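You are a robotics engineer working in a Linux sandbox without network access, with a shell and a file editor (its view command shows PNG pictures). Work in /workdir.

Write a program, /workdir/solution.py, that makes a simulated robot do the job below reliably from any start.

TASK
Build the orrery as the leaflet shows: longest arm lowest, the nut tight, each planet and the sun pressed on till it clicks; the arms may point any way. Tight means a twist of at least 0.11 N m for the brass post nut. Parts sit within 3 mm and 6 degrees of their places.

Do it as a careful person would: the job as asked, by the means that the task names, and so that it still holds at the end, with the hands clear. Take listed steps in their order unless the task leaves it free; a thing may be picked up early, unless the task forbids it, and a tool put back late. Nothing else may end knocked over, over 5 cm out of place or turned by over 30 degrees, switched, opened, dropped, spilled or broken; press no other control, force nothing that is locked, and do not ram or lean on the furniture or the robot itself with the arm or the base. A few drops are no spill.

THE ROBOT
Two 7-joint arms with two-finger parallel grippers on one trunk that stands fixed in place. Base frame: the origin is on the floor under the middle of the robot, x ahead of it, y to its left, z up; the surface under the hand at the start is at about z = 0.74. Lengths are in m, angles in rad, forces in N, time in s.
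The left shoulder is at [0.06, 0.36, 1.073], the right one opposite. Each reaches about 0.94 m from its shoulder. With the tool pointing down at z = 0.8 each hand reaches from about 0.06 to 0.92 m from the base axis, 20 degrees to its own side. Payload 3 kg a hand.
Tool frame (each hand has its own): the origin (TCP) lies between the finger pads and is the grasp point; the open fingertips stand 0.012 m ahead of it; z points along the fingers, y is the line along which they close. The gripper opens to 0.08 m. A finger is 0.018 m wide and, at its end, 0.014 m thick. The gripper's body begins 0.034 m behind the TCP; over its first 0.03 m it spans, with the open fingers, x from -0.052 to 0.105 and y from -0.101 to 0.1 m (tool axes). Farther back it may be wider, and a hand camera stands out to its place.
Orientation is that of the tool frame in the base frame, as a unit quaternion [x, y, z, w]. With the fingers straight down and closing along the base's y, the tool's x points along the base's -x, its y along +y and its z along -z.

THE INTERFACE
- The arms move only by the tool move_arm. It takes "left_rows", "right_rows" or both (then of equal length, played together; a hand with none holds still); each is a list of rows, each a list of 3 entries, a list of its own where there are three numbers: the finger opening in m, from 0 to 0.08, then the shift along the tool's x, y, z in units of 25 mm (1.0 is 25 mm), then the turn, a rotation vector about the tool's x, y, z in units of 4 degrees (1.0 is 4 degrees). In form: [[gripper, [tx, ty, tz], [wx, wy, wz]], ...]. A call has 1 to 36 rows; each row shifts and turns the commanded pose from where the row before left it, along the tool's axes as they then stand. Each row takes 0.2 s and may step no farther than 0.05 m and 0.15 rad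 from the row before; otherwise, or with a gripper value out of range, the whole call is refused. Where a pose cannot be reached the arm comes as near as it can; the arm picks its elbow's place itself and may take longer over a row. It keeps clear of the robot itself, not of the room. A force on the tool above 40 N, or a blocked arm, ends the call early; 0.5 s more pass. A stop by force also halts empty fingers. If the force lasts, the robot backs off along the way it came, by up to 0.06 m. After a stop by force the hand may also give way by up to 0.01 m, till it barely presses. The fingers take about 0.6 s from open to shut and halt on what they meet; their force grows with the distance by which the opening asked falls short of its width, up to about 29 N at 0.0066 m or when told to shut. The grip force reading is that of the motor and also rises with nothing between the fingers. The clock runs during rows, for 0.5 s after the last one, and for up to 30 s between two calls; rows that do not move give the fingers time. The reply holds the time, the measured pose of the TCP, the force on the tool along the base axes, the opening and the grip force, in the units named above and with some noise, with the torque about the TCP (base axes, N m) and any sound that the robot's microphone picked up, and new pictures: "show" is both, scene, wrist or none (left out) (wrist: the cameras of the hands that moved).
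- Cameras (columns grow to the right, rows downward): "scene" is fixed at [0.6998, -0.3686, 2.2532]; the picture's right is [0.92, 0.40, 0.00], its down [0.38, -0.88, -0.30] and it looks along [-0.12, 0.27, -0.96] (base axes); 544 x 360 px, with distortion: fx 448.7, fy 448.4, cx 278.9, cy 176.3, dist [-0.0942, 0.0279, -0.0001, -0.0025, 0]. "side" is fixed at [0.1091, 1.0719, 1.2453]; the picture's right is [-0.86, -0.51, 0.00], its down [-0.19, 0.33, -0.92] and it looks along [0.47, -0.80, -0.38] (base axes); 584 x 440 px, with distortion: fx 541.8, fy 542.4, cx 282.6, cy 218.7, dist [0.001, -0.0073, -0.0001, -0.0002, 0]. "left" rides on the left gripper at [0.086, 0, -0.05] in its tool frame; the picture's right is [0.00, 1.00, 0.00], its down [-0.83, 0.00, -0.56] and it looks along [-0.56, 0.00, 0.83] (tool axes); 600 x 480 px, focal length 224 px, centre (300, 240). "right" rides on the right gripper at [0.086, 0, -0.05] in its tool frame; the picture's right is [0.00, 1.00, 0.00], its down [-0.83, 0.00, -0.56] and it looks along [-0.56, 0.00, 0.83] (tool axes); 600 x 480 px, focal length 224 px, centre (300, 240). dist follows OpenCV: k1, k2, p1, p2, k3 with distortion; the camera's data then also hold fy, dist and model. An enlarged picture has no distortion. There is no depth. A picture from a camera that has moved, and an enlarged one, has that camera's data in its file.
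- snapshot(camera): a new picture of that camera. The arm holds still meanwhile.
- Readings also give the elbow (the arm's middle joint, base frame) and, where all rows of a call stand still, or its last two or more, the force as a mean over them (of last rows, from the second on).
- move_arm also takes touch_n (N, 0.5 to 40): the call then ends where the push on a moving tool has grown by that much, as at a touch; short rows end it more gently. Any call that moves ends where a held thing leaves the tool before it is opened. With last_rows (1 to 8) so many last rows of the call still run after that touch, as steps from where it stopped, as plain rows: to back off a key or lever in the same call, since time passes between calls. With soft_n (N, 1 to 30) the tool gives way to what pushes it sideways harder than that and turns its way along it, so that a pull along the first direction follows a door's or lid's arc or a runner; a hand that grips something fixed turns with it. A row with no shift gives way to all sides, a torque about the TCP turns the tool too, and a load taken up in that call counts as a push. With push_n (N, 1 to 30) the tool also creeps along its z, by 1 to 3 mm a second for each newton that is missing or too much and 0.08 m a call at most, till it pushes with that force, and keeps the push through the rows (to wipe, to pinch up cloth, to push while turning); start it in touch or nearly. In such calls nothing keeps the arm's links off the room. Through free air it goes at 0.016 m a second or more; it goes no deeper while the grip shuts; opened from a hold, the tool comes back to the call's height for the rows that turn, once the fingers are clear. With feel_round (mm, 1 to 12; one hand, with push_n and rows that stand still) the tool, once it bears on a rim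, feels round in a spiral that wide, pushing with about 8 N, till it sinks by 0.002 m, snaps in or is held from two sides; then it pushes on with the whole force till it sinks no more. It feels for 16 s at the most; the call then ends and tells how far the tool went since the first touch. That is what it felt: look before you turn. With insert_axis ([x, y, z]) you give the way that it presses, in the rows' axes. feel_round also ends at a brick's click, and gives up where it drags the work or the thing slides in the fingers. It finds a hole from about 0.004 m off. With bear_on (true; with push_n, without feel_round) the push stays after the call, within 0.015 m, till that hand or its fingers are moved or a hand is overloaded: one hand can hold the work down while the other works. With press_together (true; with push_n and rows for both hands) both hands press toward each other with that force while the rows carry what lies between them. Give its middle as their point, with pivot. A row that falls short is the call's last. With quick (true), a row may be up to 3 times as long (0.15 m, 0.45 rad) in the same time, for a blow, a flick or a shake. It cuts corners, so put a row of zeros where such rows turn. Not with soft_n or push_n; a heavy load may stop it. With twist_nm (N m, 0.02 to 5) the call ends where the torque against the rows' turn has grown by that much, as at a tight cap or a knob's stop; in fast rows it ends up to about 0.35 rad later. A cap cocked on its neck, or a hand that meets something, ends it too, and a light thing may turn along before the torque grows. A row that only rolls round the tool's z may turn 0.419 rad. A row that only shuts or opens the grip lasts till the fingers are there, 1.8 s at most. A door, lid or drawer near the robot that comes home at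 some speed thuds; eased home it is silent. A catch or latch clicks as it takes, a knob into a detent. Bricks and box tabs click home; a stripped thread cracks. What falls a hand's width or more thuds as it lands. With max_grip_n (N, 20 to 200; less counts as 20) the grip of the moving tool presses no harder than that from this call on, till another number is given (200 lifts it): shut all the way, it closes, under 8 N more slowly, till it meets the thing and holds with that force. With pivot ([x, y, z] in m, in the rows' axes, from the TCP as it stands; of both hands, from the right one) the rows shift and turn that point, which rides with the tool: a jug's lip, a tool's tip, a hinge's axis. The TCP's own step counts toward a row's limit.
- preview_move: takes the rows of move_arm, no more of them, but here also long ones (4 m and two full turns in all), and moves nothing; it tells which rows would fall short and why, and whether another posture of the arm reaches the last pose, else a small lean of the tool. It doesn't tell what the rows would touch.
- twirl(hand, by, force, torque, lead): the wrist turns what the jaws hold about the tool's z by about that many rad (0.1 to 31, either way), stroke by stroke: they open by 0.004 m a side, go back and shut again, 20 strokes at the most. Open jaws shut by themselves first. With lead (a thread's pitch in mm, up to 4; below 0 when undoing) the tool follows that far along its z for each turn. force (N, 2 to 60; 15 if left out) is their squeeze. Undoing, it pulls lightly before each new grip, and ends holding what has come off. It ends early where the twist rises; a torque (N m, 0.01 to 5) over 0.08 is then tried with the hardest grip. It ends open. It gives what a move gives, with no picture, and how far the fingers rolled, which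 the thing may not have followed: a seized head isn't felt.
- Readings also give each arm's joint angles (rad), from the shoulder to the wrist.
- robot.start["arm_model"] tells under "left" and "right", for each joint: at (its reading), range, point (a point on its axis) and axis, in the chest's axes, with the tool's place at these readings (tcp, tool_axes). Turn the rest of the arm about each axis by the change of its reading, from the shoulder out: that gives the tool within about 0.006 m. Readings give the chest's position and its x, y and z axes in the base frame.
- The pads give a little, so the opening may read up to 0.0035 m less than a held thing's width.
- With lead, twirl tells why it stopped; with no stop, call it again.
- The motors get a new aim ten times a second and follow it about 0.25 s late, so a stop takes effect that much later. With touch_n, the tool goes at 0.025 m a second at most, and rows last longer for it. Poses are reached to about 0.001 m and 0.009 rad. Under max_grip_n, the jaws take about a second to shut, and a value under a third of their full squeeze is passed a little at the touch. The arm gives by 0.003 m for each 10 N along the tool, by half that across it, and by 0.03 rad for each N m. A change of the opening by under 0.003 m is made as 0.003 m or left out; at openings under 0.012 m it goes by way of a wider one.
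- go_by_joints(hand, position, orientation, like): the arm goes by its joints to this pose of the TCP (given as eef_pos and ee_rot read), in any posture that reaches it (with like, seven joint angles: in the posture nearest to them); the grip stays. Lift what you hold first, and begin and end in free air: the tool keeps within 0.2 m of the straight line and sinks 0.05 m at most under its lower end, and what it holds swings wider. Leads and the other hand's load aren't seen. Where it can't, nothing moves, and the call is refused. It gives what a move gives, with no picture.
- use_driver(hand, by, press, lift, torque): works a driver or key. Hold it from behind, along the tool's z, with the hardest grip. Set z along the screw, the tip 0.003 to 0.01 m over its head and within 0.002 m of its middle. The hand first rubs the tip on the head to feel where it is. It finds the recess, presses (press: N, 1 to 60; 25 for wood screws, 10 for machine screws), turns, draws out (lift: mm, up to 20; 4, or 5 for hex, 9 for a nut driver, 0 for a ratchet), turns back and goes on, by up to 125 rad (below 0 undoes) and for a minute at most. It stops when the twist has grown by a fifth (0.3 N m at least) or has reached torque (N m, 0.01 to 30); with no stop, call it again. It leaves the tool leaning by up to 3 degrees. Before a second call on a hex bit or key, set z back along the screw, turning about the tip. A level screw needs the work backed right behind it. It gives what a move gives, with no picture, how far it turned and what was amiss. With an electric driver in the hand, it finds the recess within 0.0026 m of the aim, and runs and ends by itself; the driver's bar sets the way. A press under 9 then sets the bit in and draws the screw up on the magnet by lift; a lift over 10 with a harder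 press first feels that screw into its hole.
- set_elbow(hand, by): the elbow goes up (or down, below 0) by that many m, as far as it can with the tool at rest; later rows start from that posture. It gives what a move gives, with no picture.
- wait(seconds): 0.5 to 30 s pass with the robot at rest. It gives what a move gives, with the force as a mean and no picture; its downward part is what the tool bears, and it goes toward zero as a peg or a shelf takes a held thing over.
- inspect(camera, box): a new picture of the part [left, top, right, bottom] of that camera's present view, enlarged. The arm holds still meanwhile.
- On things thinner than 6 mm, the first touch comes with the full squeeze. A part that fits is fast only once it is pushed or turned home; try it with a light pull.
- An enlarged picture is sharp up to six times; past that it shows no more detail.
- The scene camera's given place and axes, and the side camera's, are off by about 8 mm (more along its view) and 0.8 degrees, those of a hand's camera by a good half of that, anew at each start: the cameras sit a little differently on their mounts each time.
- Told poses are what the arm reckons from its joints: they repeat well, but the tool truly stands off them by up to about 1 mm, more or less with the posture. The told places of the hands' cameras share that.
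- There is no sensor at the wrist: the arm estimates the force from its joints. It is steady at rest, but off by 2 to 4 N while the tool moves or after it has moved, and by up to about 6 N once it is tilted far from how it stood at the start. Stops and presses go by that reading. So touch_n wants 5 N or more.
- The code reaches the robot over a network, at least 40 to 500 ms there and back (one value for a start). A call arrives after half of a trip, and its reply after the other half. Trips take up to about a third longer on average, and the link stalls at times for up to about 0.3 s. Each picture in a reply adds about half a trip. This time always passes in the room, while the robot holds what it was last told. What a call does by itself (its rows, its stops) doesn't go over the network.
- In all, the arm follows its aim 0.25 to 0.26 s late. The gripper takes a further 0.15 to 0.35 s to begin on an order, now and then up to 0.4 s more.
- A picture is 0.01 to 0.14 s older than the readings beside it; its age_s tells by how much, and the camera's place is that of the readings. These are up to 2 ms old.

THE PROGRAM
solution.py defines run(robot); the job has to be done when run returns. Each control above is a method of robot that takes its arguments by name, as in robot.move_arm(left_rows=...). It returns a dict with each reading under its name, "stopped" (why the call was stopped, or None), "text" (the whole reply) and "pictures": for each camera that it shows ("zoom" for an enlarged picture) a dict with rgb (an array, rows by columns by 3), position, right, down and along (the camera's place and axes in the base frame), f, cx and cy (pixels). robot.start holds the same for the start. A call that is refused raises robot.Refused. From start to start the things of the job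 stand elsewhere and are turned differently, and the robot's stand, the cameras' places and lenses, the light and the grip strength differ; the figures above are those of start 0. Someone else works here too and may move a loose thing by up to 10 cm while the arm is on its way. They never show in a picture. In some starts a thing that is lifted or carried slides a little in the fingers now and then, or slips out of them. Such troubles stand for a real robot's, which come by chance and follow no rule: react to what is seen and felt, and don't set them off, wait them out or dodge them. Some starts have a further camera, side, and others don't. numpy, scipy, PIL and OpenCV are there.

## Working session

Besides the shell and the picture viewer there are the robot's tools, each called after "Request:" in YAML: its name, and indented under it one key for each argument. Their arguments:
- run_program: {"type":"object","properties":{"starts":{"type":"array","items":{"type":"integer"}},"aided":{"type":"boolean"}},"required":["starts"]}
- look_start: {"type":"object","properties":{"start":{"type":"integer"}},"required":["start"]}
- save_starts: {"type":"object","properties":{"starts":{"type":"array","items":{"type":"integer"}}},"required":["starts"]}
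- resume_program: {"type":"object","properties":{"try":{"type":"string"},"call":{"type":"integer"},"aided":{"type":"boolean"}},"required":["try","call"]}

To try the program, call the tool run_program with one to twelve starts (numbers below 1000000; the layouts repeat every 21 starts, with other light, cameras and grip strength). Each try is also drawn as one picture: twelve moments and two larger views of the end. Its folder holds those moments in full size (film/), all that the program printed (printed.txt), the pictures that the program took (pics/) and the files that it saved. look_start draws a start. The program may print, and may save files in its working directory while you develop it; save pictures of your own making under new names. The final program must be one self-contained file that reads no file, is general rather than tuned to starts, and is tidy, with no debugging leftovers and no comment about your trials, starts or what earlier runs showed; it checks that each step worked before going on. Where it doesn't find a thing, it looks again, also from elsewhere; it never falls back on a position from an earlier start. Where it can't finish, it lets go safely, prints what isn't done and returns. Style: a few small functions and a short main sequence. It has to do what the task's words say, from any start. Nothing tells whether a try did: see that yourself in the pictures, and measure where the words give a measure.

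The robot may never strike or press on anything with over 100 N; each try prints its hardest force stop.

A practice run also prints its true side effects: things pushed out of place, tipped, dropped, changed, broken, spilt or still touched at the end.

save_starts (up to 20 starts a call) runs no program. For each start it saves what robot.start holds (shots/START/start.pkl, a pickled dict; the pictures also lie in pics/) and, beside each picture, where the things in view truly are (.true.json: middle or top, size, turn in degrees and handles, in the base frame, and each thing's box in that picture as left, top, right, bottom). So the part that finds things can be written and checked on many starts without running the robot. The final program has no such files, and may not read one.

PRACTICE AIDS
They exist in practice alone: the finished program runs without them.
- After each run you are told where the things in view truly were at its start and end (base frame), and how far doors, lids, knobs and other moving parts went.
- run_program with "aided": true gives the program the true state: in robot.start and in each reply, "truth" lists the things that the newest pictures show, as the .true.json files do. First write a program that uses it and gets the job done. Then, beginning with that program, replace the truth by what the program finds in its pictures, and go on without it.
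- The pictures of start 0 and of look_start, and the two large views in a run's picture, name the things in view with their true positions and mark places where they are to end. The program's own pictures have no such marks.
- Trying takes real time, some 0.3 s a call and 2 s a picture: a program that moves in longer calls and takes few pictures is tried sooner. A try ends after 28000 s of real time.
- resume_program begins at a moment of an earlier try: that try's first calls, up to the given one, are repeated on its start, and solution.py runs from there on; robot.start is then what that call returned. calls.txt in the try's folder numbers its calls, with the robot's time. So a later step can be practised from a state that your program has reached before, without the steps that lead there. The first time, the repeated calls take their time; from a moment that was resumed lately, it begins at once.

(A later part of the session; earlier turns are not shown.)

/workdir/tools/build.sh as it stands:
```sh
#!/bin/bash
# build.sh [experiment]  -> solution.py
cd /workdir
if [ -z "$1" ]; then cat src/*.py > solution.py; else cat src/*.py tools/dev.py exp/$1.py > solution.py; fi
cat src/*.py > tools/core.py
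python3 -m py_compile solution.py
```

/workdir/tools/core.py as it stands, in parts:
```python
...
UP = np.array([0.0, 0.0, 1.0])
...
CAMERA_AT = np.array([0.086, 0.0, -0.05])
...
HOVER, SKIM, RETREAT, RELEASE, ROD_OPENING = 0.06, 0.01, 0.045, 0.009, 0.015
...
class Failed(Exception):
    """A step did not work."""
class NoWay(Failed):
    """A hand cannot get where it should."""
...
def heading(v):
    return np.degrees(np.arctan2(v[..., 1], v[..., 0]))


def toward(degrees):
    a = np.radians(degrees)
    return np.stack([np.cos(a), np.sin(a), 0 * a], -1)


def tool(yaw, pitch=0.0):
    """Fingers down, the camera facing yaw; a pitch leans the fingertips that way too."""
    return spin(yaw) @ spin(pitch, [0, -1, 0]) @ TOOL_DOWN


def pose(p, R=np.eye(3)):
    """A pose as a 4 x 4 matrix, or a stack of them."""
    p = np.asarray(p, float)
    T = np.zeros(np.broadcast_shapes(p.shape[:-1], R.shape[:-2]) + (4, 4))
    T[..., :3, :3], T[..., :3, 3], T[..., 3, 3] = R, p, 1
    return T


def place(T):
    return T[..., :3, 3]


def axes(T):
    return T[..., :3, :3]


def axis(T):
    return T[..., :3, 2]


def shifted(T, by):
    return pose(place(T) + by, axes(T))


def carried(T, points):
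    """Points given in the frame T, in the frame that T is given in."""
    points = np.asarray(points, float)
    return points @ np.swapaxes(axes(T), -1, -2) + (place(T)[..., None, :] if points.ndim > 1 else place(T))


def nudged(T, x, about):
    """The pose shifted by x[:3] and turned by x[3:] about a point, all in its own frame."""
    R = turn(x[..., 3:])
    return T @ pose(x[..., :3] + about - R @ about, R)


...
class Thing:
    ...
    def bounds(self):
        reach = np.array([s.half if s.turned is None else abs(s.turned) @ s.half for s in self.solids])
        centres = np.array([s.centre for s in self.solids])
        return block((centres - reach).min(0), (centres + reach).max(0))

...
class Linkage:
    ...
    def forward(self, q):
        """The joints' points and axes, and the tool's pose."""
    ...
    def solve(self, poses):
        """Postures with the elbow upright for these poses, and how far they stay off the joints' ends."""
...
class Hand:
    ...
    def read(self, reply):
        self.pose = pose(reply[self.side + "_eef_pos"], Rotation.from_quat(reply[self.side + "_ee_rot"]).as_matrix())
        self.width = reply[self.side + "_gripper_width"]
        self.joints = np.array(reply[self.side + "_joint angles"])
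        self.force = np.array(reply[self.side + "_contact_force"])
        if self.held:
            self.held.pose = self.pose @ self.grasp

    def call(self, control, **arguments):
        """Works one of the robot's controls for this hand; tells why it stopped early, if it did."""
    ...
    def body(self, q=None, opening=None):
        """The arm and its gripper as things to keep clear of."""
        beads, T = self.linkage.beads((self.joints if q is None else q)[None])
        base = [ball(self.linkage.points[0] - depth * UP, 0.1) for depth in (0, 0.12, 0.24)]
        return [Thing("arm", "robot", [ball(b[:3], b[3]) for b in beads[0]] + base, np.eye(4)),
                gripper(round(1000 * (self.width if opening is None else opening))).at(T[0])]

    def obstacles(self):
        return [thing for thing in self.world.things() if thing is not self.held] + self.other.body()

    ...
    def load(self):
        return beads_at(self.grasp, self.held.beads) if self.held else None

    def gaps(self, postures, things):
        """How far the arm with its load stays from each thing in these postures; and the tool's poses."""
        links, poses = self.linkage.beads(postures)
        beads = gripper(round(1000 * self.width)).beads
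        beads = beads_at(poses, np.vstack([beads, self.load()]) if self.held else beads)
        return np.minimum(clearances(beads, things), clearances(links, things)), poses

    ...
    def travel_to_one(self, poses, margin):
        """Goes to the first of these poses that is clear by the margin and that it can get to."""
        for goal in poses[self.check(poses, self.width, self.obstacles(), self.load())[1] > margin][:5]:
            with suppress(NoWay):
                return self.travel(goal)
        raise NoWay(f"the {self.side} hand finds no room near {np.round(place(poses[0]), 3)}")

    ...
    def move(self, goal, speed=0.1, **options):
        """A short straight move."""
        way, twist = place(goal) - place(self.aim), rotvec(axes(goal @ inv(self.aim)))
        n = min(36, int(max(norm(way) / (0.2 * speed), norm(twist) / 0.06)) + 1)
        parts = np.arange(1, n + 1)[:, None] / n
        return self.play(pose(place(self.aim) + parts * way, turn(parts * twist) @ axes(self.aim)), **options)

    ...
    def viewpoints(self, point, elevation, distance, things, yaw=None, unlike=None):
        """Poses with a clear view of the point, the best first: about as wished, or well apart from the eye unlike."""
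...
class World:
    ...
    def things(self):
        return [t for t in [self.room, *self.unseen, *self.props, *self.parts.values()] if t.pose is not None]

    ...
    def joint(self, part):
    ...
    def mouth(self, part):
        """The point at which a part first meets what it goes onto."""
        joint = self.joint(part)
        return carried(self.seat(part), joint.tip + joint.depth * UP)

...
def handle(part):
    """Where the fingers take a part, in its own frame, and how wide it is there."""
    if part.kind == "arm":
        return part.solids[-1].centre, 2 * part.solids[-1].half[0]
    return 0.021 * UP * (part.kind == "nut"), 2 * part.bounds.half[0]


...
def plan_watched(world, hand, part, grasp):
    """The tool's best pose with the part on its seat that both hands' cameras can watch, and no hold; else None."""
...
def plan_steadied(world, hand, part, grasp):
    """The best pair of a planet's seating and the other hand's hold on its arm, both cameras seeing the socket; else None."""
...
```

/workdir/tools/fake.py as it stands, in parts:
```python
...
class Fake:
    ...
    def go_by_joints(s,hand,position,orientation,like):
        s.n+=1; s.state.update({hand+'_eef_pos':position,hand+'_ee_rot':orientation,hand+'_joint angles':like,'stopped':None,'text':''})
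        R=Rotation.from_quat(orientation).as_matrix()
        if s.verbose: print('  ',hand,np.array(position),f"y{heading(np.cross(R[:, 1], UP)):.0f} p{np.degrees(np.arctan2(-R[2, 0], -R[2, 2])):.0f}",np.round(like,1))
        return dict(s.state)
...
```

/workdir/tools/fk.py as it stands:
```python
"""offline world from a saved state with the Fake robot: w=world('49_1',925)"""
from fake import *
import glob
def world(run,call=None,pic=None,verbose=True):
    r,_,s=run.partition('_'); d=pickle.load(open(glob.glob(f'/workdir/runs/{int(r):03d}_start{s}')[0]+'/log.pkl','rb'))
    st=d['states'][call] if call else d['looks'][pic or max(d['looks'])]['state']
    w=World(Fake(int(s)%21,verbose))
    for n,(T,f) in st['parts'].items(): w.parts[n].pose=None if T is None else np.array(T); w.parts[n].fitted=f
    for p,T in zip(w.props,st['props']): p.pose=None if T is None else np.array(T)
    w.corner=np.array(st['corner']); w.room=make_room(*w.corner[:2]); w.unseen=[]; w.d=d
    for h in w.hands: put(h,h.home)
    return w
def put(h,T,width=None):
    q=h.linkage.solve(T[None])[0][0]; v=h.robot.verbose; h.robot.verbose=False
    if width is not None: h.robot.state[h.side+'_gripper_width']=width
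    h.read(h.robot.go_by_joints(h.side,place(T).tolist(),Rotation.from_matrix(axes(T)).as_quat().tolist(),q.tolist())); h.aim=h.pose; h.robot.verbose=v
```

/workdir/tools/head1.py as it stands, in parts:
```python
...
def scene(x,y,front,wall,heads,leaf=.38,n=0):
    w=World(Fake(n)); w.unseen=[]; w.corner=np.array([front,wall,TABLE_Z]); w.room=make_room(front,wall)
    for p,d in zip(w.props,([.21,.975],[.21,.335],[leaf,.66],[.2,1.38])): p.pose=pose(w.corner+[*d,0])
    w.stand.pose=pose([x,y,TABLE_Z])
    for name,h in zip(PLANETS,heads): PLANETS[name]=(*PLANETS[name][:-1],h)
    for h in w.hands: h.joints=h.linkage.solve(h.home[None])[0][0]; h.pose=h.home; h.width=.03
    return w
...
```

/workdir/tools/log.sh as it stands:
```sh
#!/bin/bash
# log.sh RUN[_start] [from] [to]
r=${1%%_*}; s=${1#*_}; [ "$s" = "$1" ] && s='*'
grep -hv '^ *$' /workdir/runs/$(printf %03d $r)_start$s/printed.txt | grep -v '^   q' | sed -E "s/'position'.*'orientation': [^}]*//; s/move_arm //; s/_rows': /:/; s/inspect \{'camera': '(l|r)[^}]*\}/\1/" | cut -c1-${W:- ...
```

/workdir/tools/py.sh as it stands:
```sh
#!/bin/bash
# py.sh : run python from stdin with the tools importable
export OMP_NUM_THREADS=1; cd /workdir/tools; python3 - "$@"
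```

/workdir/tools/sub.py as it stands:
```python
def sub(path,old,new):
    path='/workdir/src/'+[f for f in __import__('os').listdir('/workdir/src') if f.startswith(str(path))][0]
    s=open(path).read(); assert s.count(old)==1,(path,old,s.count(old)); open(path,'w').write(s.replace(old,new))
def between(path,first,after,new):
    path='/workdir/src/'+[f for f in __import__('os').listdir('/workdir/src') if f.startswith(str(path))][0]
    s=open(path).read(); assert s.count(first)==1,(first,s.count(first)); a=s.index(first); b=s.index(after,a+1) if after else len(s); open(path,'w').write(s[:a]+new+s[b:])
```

```bash
cd /workdir && cat > tools/span.sh <<'E'
#!/bin/bash
# span.sh RUN from to : compact log between two call numbers (with pic numbers)
W=260 /workdir/tools/log.sh $1 | awk -v a=$2 -v b=$3 '/^#[0-9]/{n=substr($1,2)+0} n>=a&&n<=b' | sed -E "s/\{.touch_n.: ([0-9]+)\}/T\1/; s/ t=[0-9]+//; s/  +/ /g; s/, /,/g; s/\b0\.([0-9]{3})[0-9]?/.\1/g; s/ go_b/ go/; s/ move / /; s/ F \[[^]]*\]//; s/REFUSED.*/REFUSED/; s/^#[0-9]+ (pic[0-9]+) (.).*/\1\2/; s/Trying again: /!/; s/ w [0-9.]+//" | cut -c1-${C:-110} | tr '\n' ';' | sed 's/ ;/;/g'; echo
E
chmod +x tools/span.sh; tools/span.sh 56_42 767 968
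```

```text
pic262l;seated .000 [-0.5 -0.7 0.1] 3.2 w0.79;STEP neptune at call 767;#768 R go [.668,-.305,.892] y-0 p20;pic263r;#770 R go [.717,-.312,.896] y150 p10;pic264r;close neptune True 0.74 [ .702 -.303 .751] 58;#772 L go [0.34,.380,1.1203] y-0 p0 cpu4;#773 R [.717,-.312,.896] y150 p10;#774 R go [.702,-.303,.816] y149 p-22;#775 R T9 [.702,-.302,.755] y149 p-22;#776 R [.702,-.302,.755] y149 p-22;#777 R T12 [.702,-.303,.815] y149 p-22;#778 L [.340,.380,1.1202] y-0 p0;#779 L go [.207,.061,.941] y-165 p-93;#780 L go [.207,.061,.851] y-165 p-93;pic265l;#782 R go [.702,-.302,1.1371] y149 p-22;#783 R go [.251,.069,.933] y143 p34;pic266r;pic267l;held 12.0 [-1.1 1.1 -0.2];base 0.94;miss* [-3.3 0.44 20.52] 12.1 w0.75 [-1.6 1.7 0.6];#786 R [.255,.068,.922] y143 p47 cpu3;#787 R [.253,.068,.913] y143 p47;pic268r;pic269l;miss [0.46 0.21 1.38] 0.7 w0.66;#790 R [.255,.068,.923] y143 p46;#791 R [.254,.069,.915] y143 p46;pic270r;pic271l;miss [ 0.02 -0.96 2.42] 0.5 w0.66;#794 R [.255,.067,.922] y143 p46;#795 R [.253,.068,.914] y143 p46;pic272r;pic273l;miss [ 0.48 -0.08 1.83] 0.8 w0.66;#798 R [.255,.067,.923] y143 p46;#799 R [.254,.068,.914] y143 p46;pic274r;pic275l;miss [ 0.18 -0.18 2.16] 0.5 w0.67;#802 L [.234,.066,.856] y-164 p-92;#803 L [.253,.072,.857] y-164 p-92;#804 L [.253,.072,.857] y-164 p-92;pic276r;pic277l;miss [ 0.08 -0.33 2.03] 0.4 w0.67;#807 R [.255,.067,.923] y143 p47;#808 R [.254,.068,.915] y143 p47;pic278r;pic279l;miss [-0.13 -0.2 2.61] 0.6 w0.67;#811 R [.254,.068,.912] y143 p47;#812 R [.254,.068,.911] y143 p47;#813 R [.254,.068,.911] y143 p47;#814 R [.253,.068,.911] y143 p47;#815 R [.253,.068,.910] y143 p47;#816 R [.254,.068,.909] y143 p47;#817 R [.255,.067,.909] y143 p47;#818 R [.256,.067,.908] y143 p47;#819 R [.256,.067,.906] y143 p47;#820 R [.257,.066,.905] y143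 p47;#821 R [.258,.066,.903] y143 p47;#822 R [.259,.065,.902] y143 p47;#823 R [.261,.064,.900] y143 p47;#824 R [.261,.063,.899] y143 p47;#825 R [.263,.063,.897] y143 p47;#826 R [.264,.062,.895] y143 p47;#827 R [.265,.062,.893] y143 p47;#828 R [.266,.061,.891] y143 p47;#829 R [.266,.061,.888] y143 p47;#830 R [.261,.063,.933] y143 p47;#831 L [.253,.072,.857] y-164 p-92;#832 L [.209,.059,.855] y-164 p-92;!the neptune did not click.;#833 R go [.534,-.250,1.0104] y143 p47;#834 R go [.533,-.251,0.97] y143 p47;#835 L go [.210,.059,1.0055] y-164 p-92;#836 L go [.302,.091,.967] y-135 p-38;#837 L go [.518,.118,1.0647] y-135 p10;pic280l;dial [.477 .076] [-180,-150,154,-148,155,-152,-12,155];#839 L [.518,.117,1.0646] y-135 p10 cpu4;#840 L go [.206,.075,.944] y-180 p-93;#841 L go [.206,.075,.854] y-180 p-93;pic281l;#843 R go [.497,-.190,1.1296] y143 p47;#844 R go [.251,.080,.934] y-112 p45;pic282r;pic283l;held 122.0 [-1. -2.7 3.5];base 0.88;miss* [16.78 9.17 58.47] 121.6 w0.86 [-0.1 0.4 -0.1];#847 R [.251,.080,.934] y-112 p45 cpu3;!the neptune has turned too far in the fingers.;#848 R go [.534,-.249,1.1197] y-157 p45;#849 R go [.533,-.251,.969] y-157 p45;#850 L go [.205,.075,1.0852] y-180 p-93;#851 L go [.532,.062,1.0651] y165 p10;pic284l;dial [.477 .077] [-180,-149,154,-148,155,-153,-13,154];#853 L go [.339,.380,1.1202] y0 p0 cpu3;#854 R go [.514,.356,.827] y-150 p-21;#855 R T9 [.514,.356,.773] y-150 p-21 ["stopped in row 4 (right hand): the force on the tool changed by as muc;#856 R [.514,.356,.773] y-150 p-21;#857 R [.499,.348,.815] y-150 p-21;LAID;#858 R go [.618,-.086,1.1127] y104 p-6;#859 R go [.339,-.380,1.1203] y-0 p0;#860 L go [.491,.409,.898] y-75 p30;pic285l;#862 L go [.501,.338,.911] y60 p10;pic286l;close neptune False 0.13 [0.51 .354 .766] 64;#864 L go [.554,.398,1.0737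] y45 p-20;pic287l;#866 L go [.364,.606,.913] y-60 p50;pic288l;#868 L go [.559,.391,.892] y-75 p30;pic289l;#870 L go [.564,.326,.905] y30 p10;pic290l;close neptune True 0.80 [.577 .328 0.76 ] 63;#872 L [.565,.326,.905] y30 p10 cpu4;#873 L go [.576,.328,.824] y-82 p-22;#874 L T9 [.577,.328,.764] y-81 p-22;#875 L [.577,.328,.764] y-81 p-22;#876 L T12 [.577,.328,.824] y-81 p-22;#877 R [0.34,-.380,1.1201] y0 p0;#878 REFUSED;#879 R go [0.34,-.379,1.2703] y0 p0;#880 REFUSED;#881 R go [0.34,-.379,1.4201] y0 p0;#882 REFUSED;#883 R go [.340,-0.38,1.5105] y0 p0;#884 REFUSED;!the right arm does not go to [.219 .109 .856].;#885 L go [.532,.491,.849] y99 p-22;#886 R go [.423,.063,1.0652] y15 p10;pic291r;dial [.478 .077] [-179,-149,154,-148,155,-154,-12,154];#888 R [.423,.063,1.0653] y15 p10 cpu3;#889 R go [.315,.037,.980] y87 p-37;#890 REFUSED;#891 R go [.315,.037,1.2107] y87 p-37;#892 REFUSED;#893 R [.281,.041,1.106] y118 p-71 ['right hand out of reach,approached as far as the arm can: row 12 (row 12:;#894 REFUSED;!the right hand finds no clear way to [0.22 .106 .864].;#895 R go [.337,.038,1.0361] y86 p-29;#896 R go [.438,.036,1.065] y45 p10;pic292r;dial [.478 .077] [-180,-149,154,-148,154,-153,-11,153];#898 R [.438,.037,1.0651] y45 p10 cpu3;#899 R go [.279,.072,1.0799] y20 p0;#900 REFUSED;#901 R go [.279,.072,1.3099] y20 p1;#902 REFUSED;#903 R go [.279,.072,1.3997] y20 p0;#904 REFUSED;#905 R go [.279,.072,1.4399] y20 p0;#906 R go [.339,-.379,1.1202] y0 p0;#907 REFUSED;!the right arm does not go to [.221 .108 .855].;#908 R go [.423,.062,1.0649] y15 p10;pic293r;dial [.478 .077] [-180,-149,154,-148,155,-153,-12,156];#910 R go [.339,-.379,1.1201] y-0 p0 cpu2;#911 L go [.484,-.153,.975] y15 p-24;#912 L go [.483,-.154,.825] y15 p-24;#913 L T9 [.484,-.153,.764] y15 p-24;#914 L [.483,-.153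,.765] y15 p-24;#915 L [.501,-.148,.806] y15 p-24;LAID;#916 L go [.531,.153,1.0723] y6 p-11;#917 L go [.339,.380,1.1198] y0 p0;#918 R go [.435,-.143,.878] y-15 p6;pic294r;#920 R go [.488,-.164,.905] y135 p10;pic295r;close neptune True 0.78 [ .485 -.154 0.76 ] 61;#922 R [.488,-.164,.905] y135 p10 cpu4;#923 R go [.484,-.153,.825] y18 p-33;#924 R T9 [.484,-.153,.764] y18 p-33;#925 R [.484,-.154,.764] y18 p-33;#926 R T12 [.484,-.154,.825] y18 p-33;#927 L [.339,.380,1.1199] y0 p0;#928 L go [.207,.064,.942] y-165 p-93;#929 L go [.208,.064,.852] y-165 p-93;pic296l;#931 R go [.484,-.153,.975] y18 p-33;#932 R go [.252,.073,.932] y145 p26;pic297r;pic298l;held 3.2 [-0.8 0.9 -1. ];base 0.90;miss* [-0.73 -0.14 19.92] 4.0 w0.80 [-2.2 1.8 0.7];#935 R [.255,.071,.923] y145 p30 cpu3;#936 R [.252,.071,.914] y145 p30;pic299r;pic300l;miss [ 0.97 -0.48 1.73] 0.4 w0.80;#939 R [.255,.070,.923] y145 p30;#940 R [.254,.071,.915] y145 p30;pic301r;pic302l;miss [-0.21 -0.14 2.2 ] 0.4 w0.81;#943 L [.233,.069,.856] y-164 p-92;#944 L [.253,.074,.856] y-165 p-92;#945 L [.252,.074,.856] y-165 p-92;pic303r;pic304l;miss [-0.15 -0.15 2.22] 0.5 w0.81;#948 R [.254,.071,.913] y145 p30;#949 R [.254,.071,.911] y145 p30;#950 R [.254,.071,.911] y145 p30;#951 R [.254,.071,.909] y145 p30;#952 R [.254,.071,.908] y145 p30;#953 R [.254,.071,.907] y145 p30;#954 R [.254,.071,.906] y145 p30 ['heard: snap'];#955 R [.254,.071,.906] y145 p30;#956 R [.253,.071,.905] y145 p30;#957 R [.271,.056,.943] y145 p30;#958 L [.253,.074,.856] y-165 p-92;#959 L [.209,.063,.854] y-165 p-92;#960 R go [.339,-.380,1.12] y-0 p0;#961 L go [.209,.063,1.0053] y-165 p-92;#962 L go [.312,.068,.956] y-152 p-36;#963 L go [.544,.095,1.0438] y-165 p-4;pic305l;dial [.477 .077] [-180,-149,155,-149,155,-152,-13,157];#965 L go [.351,.103,1.0045] y-165 p50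 cpu2;pic306l;#967 L go [.281,.021,1.0345] y120 p30;pic307l;seated .000 [-0.4 0.3 0.6] 0.5 w0.86;STEP uranus at call 968;
```

View /workdir/runs/056_start42/film.png

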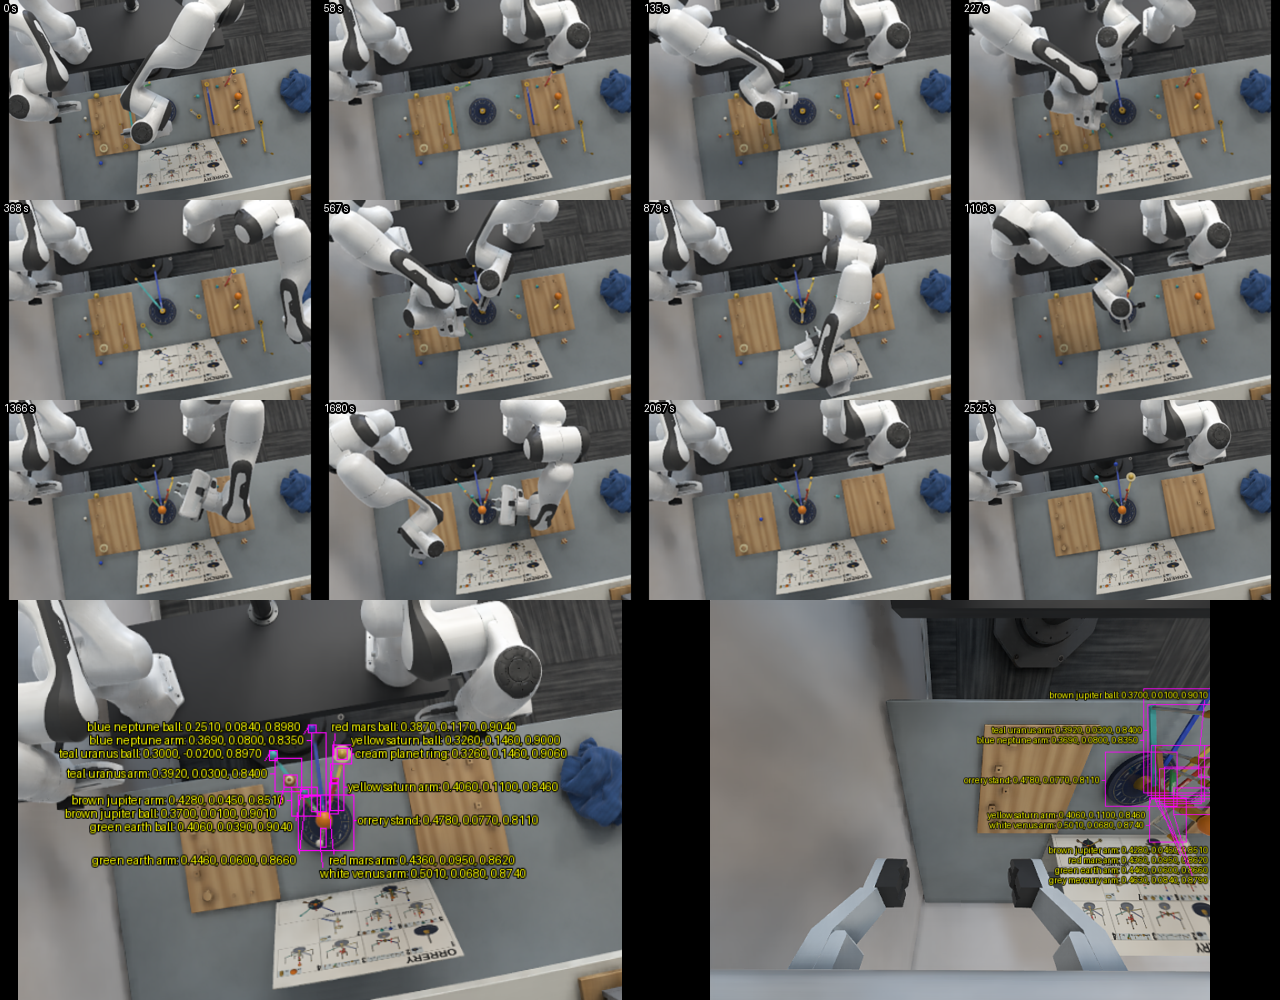

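```bash
cd /workdir && grep -h "^#893 " runs/056_start42/printed.txt | cut -c1-700; grep -h "out of reach\|would meet" runs/05[4-6]*/printed.txt | sed -E 's/.*\[.(left|right) hand//' | cut -c1-420 | head -8; cat tools/fake.py
```

```text
#893 t=2017 R move  [0.2812, 0.0419, 1.106] y118 p-71 F [1, -2, 0] w 0.0154  ['right hand out of reach, approached as far as the arm can: row 12 (row 12: the arm would meet the other arm; short by 0.007 m and 0.035 rad)']
 out of reach, approached as far as the arm can: row 8 (row 8: the arm would meet the other arm; short by 0.009 m and 0.0 rad)']
 out of reach, approached as far as the arm can: row 9 (row 9: the arm would meet the other arm; short by 0.012 m and 0.0 rad)']
 out of reach, approached as far as the arm can: row 8 (row 8: the arm would meet the other arm; short by 0.006 m and 0.0 rad)']
 out of reach, approached as far as the arm can: row 12 (row 12: the arm would meet the other arm; short by 0.007 m and 0.035 rad)']
"""A stand-in robot that only moves (no physics, no pictures), for trying the planner offline."""
import sys,pickle,time,json; sys.path.insert(0,'/workdir/tools')
from core import *
np.set_printoptions(precision=3,suppress=True,linewidth=170)
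class Fake:
    class Refused(Exception): pass
    def __init__(s,n,verbose=False):
        s.start=pickle.load(open(f'/workdir/shots/{n}/start.pkl','rb')); s.state={k:v for k,v in s.start.items() if k!='pictures'}; s.verbose=verbose; s.n=0
        s.link={k:Linkage(s.start,k) for k in ('left','right')}
    def go_by_joints(s,hand,position,orientation,like):
        s.n+=1; s.state.update({hand+'_eef_pos':position,hand+'_ee_rot':orientation,hand+'_joint angles':like,'stopped':None,'text':''})
        R=Rotation.from_quat(orientation).as_matrix()
        if s.verbose: print('  ',hand,np.array(position),f"y{heading(np.cross(R[:, 1], UP)):.0f} p{np.degrees(np.arctan2(-R[2, 0], -R[2, 2])):.0f}",np.round(like,1))
        return dict(s.state)
    def move_arm(s,left_rows=None,right_rows=None,**kw):
        side='left' if left_rows else 'right'; T=pose(s.state[side+'_eef_pos'],Rotation.from_quat(s.state[side+'_ee_rot']).as_matrix())
        for g,t,r in left_rows or right_rows:
            assert norm(t)*.025<=.05 and norm(r)*np.radians(4)<=.15
            T=T@pose(np.array(t)*.025,turn(np.array(r)*np.radians(4)))
        s.state[side+'_gripper_width']=max(g,getattr(s,'thing',0)); v=s.verbose
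        return s.go_by_joints(side,place(T).tolist(),Rotation.from_matrix(axes(T)).as_quat().tolist(),s.link[side].solve(T[None])[0][0].tolist())
```

```bash
cd /workdir && for a in "56_14 713 723" "56_15 448 453" "56_16 219 224" "56_16 237 242" "56_16 683 688" "56_17 781 789" "56_18 432 452" "56_18 531 536" "56_42 456 464" "56_42 629 634"; do echo "$a: $(C=75 tools/span.sh $a)"; done
```

```text
56_14 713 723: #713 R go [.875,-.114,.816] y-155 p-33;#714 R T9 [.875,-.115,.755] y-155 p-33;#715 R [.875,-.115,.755] y-155 p-33;#716 R T12 [.875,-.114,.815] y-155 p-33;#717 REFUSED;#718 REFUSED;#719 R go [.805,-.115,.975] y-155 p-33;#720 REFUSED;#721 REFUSED;#722 R go [.683,-.251,.810] y160 p-33;#723 L [.340,.379,1.1201] y-0 p-0;
56_15 448 453: #448 L T9 [.646,.388,.765] y105 p-33;#449 L [.646,.388,.765] y105 p-33;#450 L T12 [.646,.389,.825] y105 p-33;#451 REFUSED;#452 L go [.520,.218,1.0803] y-20 p0;#453 L go [.577,.048,.923] y-121 p65;
56_16 219 224: #219 R go [.673,.022,1.071] y75 p-10;pic92r;dial [.664 .002] [-178,-150];#221 R go [0.34,-.379,1.1203] y0 p0;#222 REFUSED;#223 L go [.460,.077,1.0946] y-15 p40;#224 L go [.460,.078,1.0046] y-15 p40;
56_16 237 242: #237 R [.877,-.261,.825] y-107 p-22;#238 R T12 [.877,-.262,.884] y-107 p-22;#239 R go [.877,-.262,.973] y-107 p-22;#240 REFUSED;#241 R go [.609,-.160,1.0802] y20 p-0;#242 R go [.558,-.059,.979] y120 p-22;
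56_16 683 688: #683 L [.340,.380,1.1201] y-0 p0;#684 L go [.736,.042,.868] y75 p-89;pic246l;#686 REFUSED;#687 R go [.692,-.065,.954] y152 p41;#688 R go [.726,-.004,.943] y151 p41;
56_17 781 789: #781 L go [.261,.132,.846] y-150 p-102;pic264l;#783 R go [.620,-.391,0.86] y-110 p-11;#784 REFUSED;#785 R go [.621,-.392,1.0894] y-109 p-11;#786 REFUSED;#787 R go [.621,-.392,1.3196] y-109 p-11;#788 R go [.559,.023,1.1586] y47 p26;#789 R go [.301,.146,.936] y130 p47;
56_18 432 452: #432 L T9 [.530,.470,.764] y159 p-22;#433 L [.530,.470,.764] y159 p-22;#434 L T12 [.530,.471,.824] y159 p-22;#435 L go [.438,.307,1.0803] y-20 p-0;#436 REFUSED;#437 L go [.437,.307,1.3102] y-20 p-0;#438 REFUSED;#439 L go [.437,.307,1.4604] y-20 p-0;#440 REFUSED;#441 L go [.508,.307,1.4709] y-20 p-0;#442 L go [.429,.143,1.084] y110 p68;#443 L go [.499,.142,.924] y110 p68;!the right camera finds no clear view of [.498 .147 .881].;#444 L go [.499,.142,.964] y110 p68;#445 L go [.535,.490,1.1198] y-160 p68;#446 L go [.534,.491,0.97] y-160 p67;#447 R go [.515,.130,1.0706] y-45 p-10;pic163r;dial [.499 .148] [-169,-143,151,-148,154,-148,0,149];#449 R go [.339,-.380,1.1202] y-0 p-0 cpu3;#450 L go [.535,.490,1.1192] y-160 p68;#451 L go [.500,.145,.964] y110 p68;#452 L go [.500,.144,.924] y110 p68;!the right camera finds no clear view of [.499 .149 .881].;
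56_18 531 536: #531 L [.563,.277,.762] y-75 p22;#532 L T12 [.563,.277,.822] y-75 p22;pic183l;hole False;#534 REFUSED;#535 L go [.562,.277,1.0519] y-75 p22;#536 L go [.495,.200,.940] y90 p-90;
56_42 456 464: #456 L [.468,.499,.770] y0 p22;#457 L T12 [.468,.499,.831] y0 p22;pic174l;hole False;#459 REFUSED;#460 L go [.468,.499,.870] y0 p22;#461 REFUSED;#462 L go [.467,.499,.910] y0 p22;#463 L go [.466,.336,.858] y56 p-31;#464 L go [.494,.200,.939] y90 p-90;
56_42 629 634: #629 L [0.34,.380,1.12] y-0 p0;#630 L go [.546,.109,.866] y75 p-91;pic223l;#632 REFUSED;#633 R go [.420,-.146,1.0803] y20 p0;#634 R go [.542,.060,.946] y159 p51;
```

```bash
cd /workdir && C=70 tools/span.sh 56_18 698 760; echo;  C=70 tools/span.sh 56_15 755 790
```

```text
#698 L [.479,-.147,.803] y-165 p33;LAID;#699 L go [.520,.149,1.0706] y-86 p9;#700 L go [.339,.380,1.1199] y0 p0;#701 R go [.422,-.133,.876] y-30 p6;pic226r;#703 R go [.472,-.156,.904] y-180 p10;pic227r;close earth True 0.70 [ .456 -.154 .759] 69;#705 R go [.339,-.380,1.1205] y-0 p-0 cpu12;#706 L [.340,.380,1.12] y-0 p-0;#707 L go [.511,.153,1.0671] y-103 p2;#708 L go [.456,-.154,.823] y157 p11;#709 L T9 [.456,-.154,.763] y157 p11;#710 L [.456,-.153,.763] y156 p11;#711 L T12 [.456,-.153,.823] y156 p11;#712 R [.340,-0.38,1.1204] y0 p-0;!the right hand finds no clear way to [.451 .073 .865].;#713 R go [.524,.103,1.1286] y120 p24;#714 R go [.524,.103,1.0887] y120 p24;pic228r;dial [.498 .148] [-168,-142,153,-147,156,-153,0,151];#716 R [.524,.103,1.0886] y120 p24 cpu3;!the right hand finds no clear way to [.449 .075 .865].;#717 R go [.524,.104,1.0887] y120 p24;pic229r;dial [.498 .148] [-168,-142,153,-148,156,-153,0,151];#719 R [.524,.104,1.0887] y120 p24 cpu3;!the right hand finds no clear way to [.449 .075 .856].;#720 R go [.524,.104,1.0887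] y120 p24;pic230r;dial [.498 .148] [-168,-142,153,-148,156,-153,0,151];#722 R go [.524,.104,1.1286] y120 p24 cpu2;#723 R go [.339,-.380,1.1201] y0 p0;#724 L go [.486,-.153,.825] y165 p14;#725 L T9 [.486,-.153,.764] y165 p14;#726 L [.486,-.153,.764] y165 p14;#727 L [.496,-.156,.808] y165 p14;LAID;#728 L go [.534,.156,1.0753] y-98 p2;#729 L go [.340,0.38,1.12] y0 p0;#730 R go [.458,-.123,.878] y-45 p6;pic231r;#732 R go [.500,-.160,.906] y150 p10;pic232r;close earth True 0.67 [ .486 -.154 .759] 55;#734 R go [.339,-.380,1.1201] y0 p0 cpu6;#735 L [.340,.380,1.1201] y-0 p-0;#736 L go [.532,.170,1.0568] y-95 p-4;#737 L go [.486,-.153,.823] y166 p-11;#738 L T9 [.486,-.153,.763] y167 p-11;#739 L [.486,-.153,.763] y167 p-11;#740 L T12 [.486,-.153,.824] y167 p-11;#741 R [.340,-.379,1.1201] y0 p0;!the right hand finds no clear way to [.449 .075 .856].;#742 R go [.534,.112,1.0891] y135 p24;pic233r;dial [.498 .148] [-168,-142,153,-147,156,-153,0,152];#744 R [.534,.112,1.0888] y135 p24 cpu3;#745 REFUSED;#746 R go [.534,.112,1.2379] y135 p23;#747 REFUSED;!the right hand finds no clear way to [.449 .075 .856].;#748 R go [.544,.066,1.0762] y120 p34;pic234r;dial [.498 .148] [-168,-142,153,-148,156,-154,1,151];#750 R [.544,.066,1.0764] y120 p34 cpu3;#751 REFUSED;!the right hand finds no clear way to [.449 .075 .857].;#752 R go [.542,.122,1.0885] y150 p24;pic235r;dial [.498 .148] [-168,-142,153,-147,156,-152,-1,151];#754 R go [.339,-.380,1.1203] y0 p0 cpu2;#755 L go [.545,-.183,.825] y150 p-22;#756 L T9 [.545,-.183,.765] y150 p-23;#757 L [.545,-.183,.765] y150 p-23;#758 L [.530,-.174,.806] y150 p-23;LAID;#759 L go [.575,.176,1.0592] y-102 p-7;#760 L go [.339,.379,1.1199] y-0 p0;

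#755 L go [.458,.233,.917] y-90 p30;#756 L go [.468,.169,.890] y150 p10;pic248l;close mercury True 0.72 [.455 .176 .747] 71;#758 L go [.340,.379,1.1204] y-0 p0 cpu3;#759 R [.340,-.380,1.1199] y-0 p-0;!the right hand finds no clear way to [.455 .176 .816].;#760 L go [.459,.234,.878] y-90 p30;pic249l;#762 L go [.463,.173,.913] y165 p24;pic250l;close mercury True 0.72 [.455 .176 .747] 71;#764 L go [.340,.380,1.1197] y0 p-0 cpu4;#765 R [.340,-.380,1.1199] y-0 p-0;!the right hand finds no clear way to [.455 .176 .816].;#766 L go [.460,.209,.886] y-90 p20;pic251l;#768 L go [.468,.169,.930] y150 p10;#769 L go [.468,.169,.889] y150 p10;pic252l;close mercury True 0.72 [.455 .176 .747] 71;#771 L go [.340,0.38,1.1201] y-0 p0 cpu4;#772 R [.340,-.380,1.1199] y-0 p-0;!the right hand finds no clear way to [.455 .176 .816].;#773 L go [.459,.209,.886] y-90 p20;pic253l;#775 L go [.463,.173,.913] y150 p24;pic254l;close mercury True 0.74 [.455 .176 .747] 71;#777 L go [.339,.380,1.1199] y0 p-0 cpu4;#778 R [.340,-.380,1.1199] y-0 p-0;#779 R go [.340,-.380,1.1597] y-0 p0;#780 R go [.573,-.139,1.1202] y65 p-15;#781 R go [.489,.236,.825] y134 p-33;#782 R go [.454,.176,.816] y134 p-33;#783 R T9 [.454,.175,.755] y134 p-33;#784 R [.454,.176,.756] y134 p-33;#785 R T12 [.454,.175,.816] y134 p-33;#786 R go [.489,.236,.826] y134 p-33 cpu2;#787 R go [.463,-.087,1.0798] y20 p0;#788 R go [.634,-.349,.809] y134 p-33;#789 L [.339,0.38,1.1199] y-0 p0;#790 L go [.549,.101,.882] y75 p-81;
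```

```bash
cd /workdir && cat >> tools/fk.py <<'E'
def at_pic(run,k,verbose=False):
    """the world as it was at picture k, with both arms' postures and loads"""
    w=world(run,pic=k,verbose=verbose); e=w.d['looks'][k]; h=getattr(w,e['side'])
    for g,(q,width) in ((h,e['own']),(h.other,e['other'])):
        T=g.linkage.forward(q[None])[2][0]; g.robot.state[g.side+'_gripper_width']=width; v=g.robot.verbose; g.robot.verbose=False
        g.read(g.robot.go_by_joints(g.side,place(T).tolist(),Rotation.from_matrix(axes(T)).as_quat().tolist(),q.tolist())); g.aim=g.pose; g.opening=width; g.robot.verbose=v
    for side,name,grasp in e['held']:
        g=getattr(w,side); g.held,g.grasp=w.parts[name],grasp; g.held.pose=g.pose@grasp
    return w
def yp(T): R=axes(T); return f"{np.round(place(T),3)} y{heading(np.cross(R[:, 1], UP)):.0f} p{np.degrees(np.arctan2(-R[2, 0], -R[2, 2])):.0f}"
E
tools/py.sh <<'E'
from fk import *
w=at_pic('56_18',228); h=w.left; r=w.right
print(yp(h.pose),yp(r.pose),h.held.name)
goal,hold=plan_steadied(w,h,h.held,h.grasp); print(yp(goal),yp(hold))
pre=shifted(hold,-RETREAT*axis(hold)); r.width=ROD_OPENING
stops,q,costs=r.stops(pre); things=r.obstacles(); g,_=r.gaps(q,things)
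for k in [1]+list(range(21,38)): print(yp(stops[k]),np.round(q[k],1),costs[k],round(1000*g[:,k].min()),things[g[:,k].argmin()].name)
E
```

```text
[ 0.456 -0.154  0.824] y156 p11 [0.526 0.103 1.089] y120 p24 earth
[0.424 0.11  0.91 ] y22 p82 [0.429 0.112 0.872] y-60 p-99
[0.451 0.073 0.865] y-60 p-99 [0.5 0.8 0.  1.9 1.6 1.8 0.4] 0.0 -78 arm
[0.451 0.073 0.905] y-60 p-99 [0.5 0.7 0.  1.9 1.6 1.8 0.4] 0.2 -67 gripper
[0.451 0.073 0.955] y-60 p-99 [0.5 0.6 0.  2.  1.6 1.8 0.5] 0.2 -79 arm
[0.451 0.073 1.015] y-60 p-99 [0.5 0.5 0.  2.1 1.6 1.8 0.6] 0.2 -85 arm
[0.451 0.073 1.095] y-60 p-99 [0.5 0.3 0.  2.1 1.6 1.7 0.7] 0.2 -65 arm
[0.451 0.073 1.185] y-60 p-99 [0.5 0.2 0.  2.1 1.7 1.7 0.9] 0.2 -13 arm
[0.521 0.073 0.875] y-60 p-99 [0.4 0.9 0.  1.7 1.5 1.8 0.5] 0.76 -96 arm
[0.521 0.073 1.025] y-60 p-99 [0.4 0.6 0.  1.8 1.6 1.8 0.7] 0.76 -41 arm
[0.486 0.134 0.875] y-60 p-99 [0.5 0.9 0.  1.7 1.6 1.7 0.5] 0.76 -64 arm
[0.486 0.134 1.025] y-60 p-99 [0.5 0.6 0.  1.8 1.7 1.7 0.7] 0.76 -24 arm
[0.416 0.134 0.875] y-60 p-99 [0.6 0.8 0.  1.9 1.7 1.7 0.4] 0.76 -75 gripper
[0.416 0.134 1.025] y-60 p-99 [0.6 0.5 0.  2.1 1.7 1.7 0.6] 0.76 -79 arm
[0.381 0.073 0.875] y-60 p-99 [0.5 0.7 0.  2.1 1.6 1.7 0.3] 0.76 -81 gripper
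[0.381 0.073 1.025] y-60 p-99 [0.5 0.3 0.  2.3 1.6 1.7 0.5] 0.76 -96 arm
[0.416 0.013 0.875] y-60 p-99 [0.4 0.7 0.  2.1 1.5 1.8 0.3] 0.76 -81 arm
[0.416 0.013 1.025] y-60 p-99 [0.4 0.3 0.  2.3 1.5 1.8 0.5] 0.76 -99 arm
[0.486 0.013 0.875] y-60 p-99 [0.3 0.8 0.  1.9 1.5 1.8 0.4] 0.76 -67 arm
[0.486 0.013 1.025] y-60 p-99 [0.3 0.5 0.  2.  1.5 1.8 0.6] 0.76 -71 arm
```

```bash
cd /workdir && C=75 tools/span.sh 56_14 363 400; tools/py.sh <<'E'
from fk import *
import time
w=at_pic('56_18',163); h=w.left; r=w.right; print(yp(h.pose),yp(r.pose),h.held.name)
put(r,r.home)
goal,_=plan_watched(w,h,h.held,h.grasp); print(yp(goal))
part=h.held; mouth=w.mouth(part); above=shifted(goal,(w.joint(part).depth+0.022)*UP)
things=[t for t in w.things() if t is not part]; b=h.body(h.linkage.solve(goal[None])[0][0],handle(part)[1]+RELEASE)
print([yp(T) for T in r.viewpoints(mouth,25,.2,things+b,unlike=carried(goal,CAMERA_AT))])
put(h,above)
print([yp(T) for T in r.viewpoints(mouth,25,.2,r.obstacles()+b,unlike=carried(goal,CAMERA_AT))])
print([yp(T) for T in r.viewpoints(mouth,25,.2,[t for t in r.obstacles() if t is not part]+b,unlike=carried(goal,CAMERA_AT))])
E
```

```text
pic137l;seated .003 [0.8 1.2 3. ] 2.0 w0.87;STEP mercury arm at call 363;#364 L go [.339,.380,1.1199] y-0 p0;#365 R go [.734,-.058,.916] y0 p20;pic138r;#367 R go [.792,-.102,.916] y105 p20;pic139r;close mercury arm True 0.78 [ .796 -.056 0.74 ] 0;#369 R [.792,-.102,.916] y105 p20 cpu5;#370 R go [.756,-.057,.840] y-88 p0;#371 R T9 [.756,-.057,.781] y-88 p0;#372 R [.756,-.057,.781] y-88 p0;#373 R T12 [.756,-.057,.840] y-88 p0;#374 R go [.756,-.058,.931] y-88 p0;#375 R go [.662,.104,.943] y-120 p0;!the left camera finds no clear view of [.697 .084 .881].;#376 R go [.662,.104,.983] y-120 p0;#377 R go [.683,-.250,.970] y-75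 p0;#378 L go [.720,.083,1.0714] y0 p-10;pic140l;dial [.697 .083] [-180,-150,149,-150,149,-150,1];#380 L go [0.34,.379,1.1199] y0 p-0 cpu3;#381 R go [.662,.104,.943] y-120 p0;!the left camera finds no clear view of [.698 .084 .881].;#382 R go [.663,.104,.983] y-120 p0;#383 R go [.683,-.251,.970] y-75 p0;#384 L go [.714,.100,1.071] y45 p-10;pic141l;dial [.698 .084] [180,-151,149,-150,149,-150,0];#386 L go [0.34,.380,1.1195] y0 p0 cpu5;#387 R go [.667,.109,.943] y-130 p0;#388 L go [.630,.265,.994] y-75 p73;#389 L go [.665,.204,.984] y-75 p74;pic142r;pic143l;held 0.4 [-0.3 -0.7 -1.3];base 0.51;miss* [-1.89 0.67 20.71] 0.3 w0.70 [-2.6 2. -0. ];#392 R [.667,.110,.933] y-130 p0 cpu5;#393 R [.666,.112,.925] y-130 p0;pic144r;pic145l;miss [ 1.39 -1.15 2.51] 0.3 w0.75;#396 R [.667,.109,.933] y-130 p1;#397 R [.666,.110,.925] y-130 p1;pic146r;pic147l;miss [0.19 0.64 2.58] 0.4 w0.73;#400 R [.667,.109,.933] y-130 p-0;
[0.535 0.491 0.97 ] y-160 p68 [0.515 0.131 1.071] y-45 p-10 nut
[0.5   0.143 0.89 ] y110 p68
['[0.592 0.094 1.108] y150 p20']
[]
[]
```

```bash
cd /workdir && grep -h -A1 "REFUSED" runs/05[4-6]*/printed.txt | grep " move " | cut -c1-150; tools/py.sh <<'E'
from sub import *
between(30,"    def stops(self, goal):","    def travel_to_one(",'''    def stops(self, goal, spare):
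        """Poses to go by, with their postures and costs: the present one, the goal, some round both and spare ones by chance.

        A load is to stay over the table."""
        steps = [rise * UP for rise in (0.04, 0.09, 0.15, 0.23, 0.32)]
        steps += [0.07 * toward(a) + rise * UP for a in range(0, 360, 60) for rise in (0.01, 0.16)]
        half = pose((place(self.pose) + place(goal)) / 2 * [0.85, 1, 0] + 1.08 * UP, tool(-20 * self.sign))
        stops = [self.pose, goal, half, self.home] + [shifted(end, step) for end in (self.pose, goal) for step in steps]
        random = self.world.random
        for end in (self.pose, goal):
            x = random.normal([0, 0, -0.06, 0, 0, 0], [0.06, 0.06, 0.06, 0.2, 0.2, 0.4], (spare, 6)) * random.random((spare, 1))
            stops += list(shifted(nudged(end, x, np.zeros(3)), 0.15 * random.random((spare, 1)) ** 2 * UP))
        stops = np.array(stops)
        q, room = self.linkage.solve(stops)
        q[0], room[0] = self.joints, 1
        costs = np.array([0, 0, 0.5, 0.5] + [0.2 + 8 * norm(step[:2]) for step in steps] * 2 + [0.8] * 2 * spare)
        if self.held:
            costs += 2 * (carried(stops @ self.grasp, self.held.bounds.centre)[:, 0] < self.world.corner[0] + 0.05)
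        return stops, q, np.where(room > 0.03, costs, np.inf)

    def route(self, goal, barred, spare):
        """The shortest way to the goal that keeps clear, by more the farther from both ends; as poses with postures."""
        things, (stops, q, costs) = self.obstacles(), self.stops(goal, spare)
        at_ends = np.clip(self.gaps(q[:2], things)[0], [-1, -0.004], 0.004)

        def clear(postures):
            gaps, poses = self.gaps(postures, things)
            gone = norm(carried(poses, CAMERA_AT * [[0], [1]]) - carried(stops[:2], CAMERA_AT * [[0], [1]])[:, None], axis=-1).max(-1)
            return (gaps > np.minimum((at_ends[..., None] + 0.15 * gone).min(1), 0.018) - 0.001).all(0)

        apart, passed = abs(q[:, None] - q).max(2), set()
        costs = np.where(clear(q), costs, np.inf) + 0.3 * apart + 3 * norm(place(stops)[:, None] - place(stops), axis=2) + 0.01
        for start, end in barred:
            costs[np.ix_(abs(q - start).max(1) < 0.4, abs(q - end).max(1) < 0.4)] = np.inf
        for _ in range(250):
            before, way = dijkstra(costs, indices=0, return_predecessors=True)[1], [1]
            if before[1] < 0:
                break
            while way[0]:
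                way.insert(0, before[way[0]])
            for a, b in zip(way, way[1:]):
                if (a, b) not in passed and not clear(np.linspace(q[a], q[b], int(apart[a, b] / 0.04) + 3)).all():
                    costs[a, b] = np.inf
                    costs[:, b] += 0.03
                    break
                passed.add((a, b))
            else:
                return list(zip(stops[way[1:]], q[way[1:]]))
        return []

    def swing_to(self, goal, q, longest=0.9):
        """Goes by the joints in short legs, for on a long one the tool may swing wide; by rows where that is refused."""
        postures = np.linspace(self.joints, q, int(abs(q - self.joints).max() / longest) + 2)[1:]
        for T, posture in zip([*self.linkage.forward(postures)[2][:-1], goal], postures):
            try:
                self.aim = T
                stopped = self.call("go_by_joints", hand=self.side, position=place(T).tolist(), like=posture.tolist(),
                                    orientation=Rotation.from_matrix(axes(T)).as_quat().tolist())
            except NoWay:
                stopped = self.swing_to(T, posture, longest / 2) if longest > 0.5 else self.move(T, 0.06)
            if stopped:
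                raise Failed(f"the {self.side} arm was stopped: {stopped}")
            if norm(place(self.pose) - place(T)) > 0.005:
                raise NoWay(f"the {self.side} arm falls short")

    def travel(self, goal):
        """Goes through free air to the goal; by another way where the robot does not go along."""
        barred = []
        for spare in (0, 0, 40, 40, 80):
            way = self.route(goal, barred, spare) if spare or barred or not way else []
            try:
                for stop, q in way:
                    self.swing_to(stop, q)
            except NoWay:
                barred.append((self.joints, q))
                continue
            if way:
                return
        raise NoWay(f"the {self.side} hand finds no clear way to {np.round(place(goal), 3)}")

''')
E
```

```text
#803 t=2058 R move  [0.485, 0.0729, 0.9618] y-60 p-80 F [3, 2, -1] w 0.0154  ['right hand out of reach, approached as far as the arm can: row 8 (row 8
#816 t=2085 R move  [0.4827, 0.0747, 0.9482] y-60 p-81 F [3, 1, 0] w 0.0154  ['right hand out of reach, approached as far as the arm can: row 9 (row 9
#824 t=2109 R move  [0.4849, 0.0726, 0.9512] y-60 p-81 F [3, 3, 0] w 0.0154  ['right hand out of reach, approached as far as the arm can: row 8 (row 8
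#893 t=2017 R move  [0.2812, 0.0419, 1.106] y118 p-71 F [1, -2, 0] w 0.0154  ['right hand out of reach, approached as far as the arm can: row 12 (row 
```

```bash
cd /workdir && tools/py.sh <<'E'
from sub import *
between(30,"    def travel(self, goal):","    def travel_to_one(",'''    def travel(self, goal):
        """Goes through free air to the goal; by another way where the robot does not go along."""
        barred = []
        for spare in (0, 30, 60, 60):
            way = self.route(goal, barred, spare)
            try:
                for stop, q in way:
                    self.swing_to(stop, q)
                if way:
                    return
            except NoWay:
                barred.append((self.joints, q))
        raise NoWay(f"the {self.side} hand finds no clear way to {np.round(place(goal), 3)}")

''')
E
tools/build.sh; python3 - <<'E'
import json,glob,numpy as np,cv2
for s in (0,5,9):
    f=glob.glob(f'/workdir/shots/{s}/pics/*scene.json')[0]; print(s,{k:v for k,v in json.load(open(f)).items() if k in('position','along')})
ims=[cv2.imread(glob.glob(f'/workdir/shots/{s}/pics/*{c}.png')[0]) for s,c in ((0,'side'),(0,'scene'))]
ims=[cv2.resize(i,None,fx=480/i.shape[0],fy=480/i.shape[0]) for i in ims]; cv2.imwrite('/workdir/view/a.png',np.hstack(ims))
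E
```

```text
0 {'position': [0.6998, -0.3686, 2.2532], 'along': [-0.1167, 0.2714, -0.9554]}
5 {'position': [0.351, -0.1462, 1.912], 'along': [0.2363, 0.1093, -0.9655]}
9 {'position': [0.3076, 0.3459, 1.8742], 'along': [0.2133, -0.2543, -0.9433]}
```

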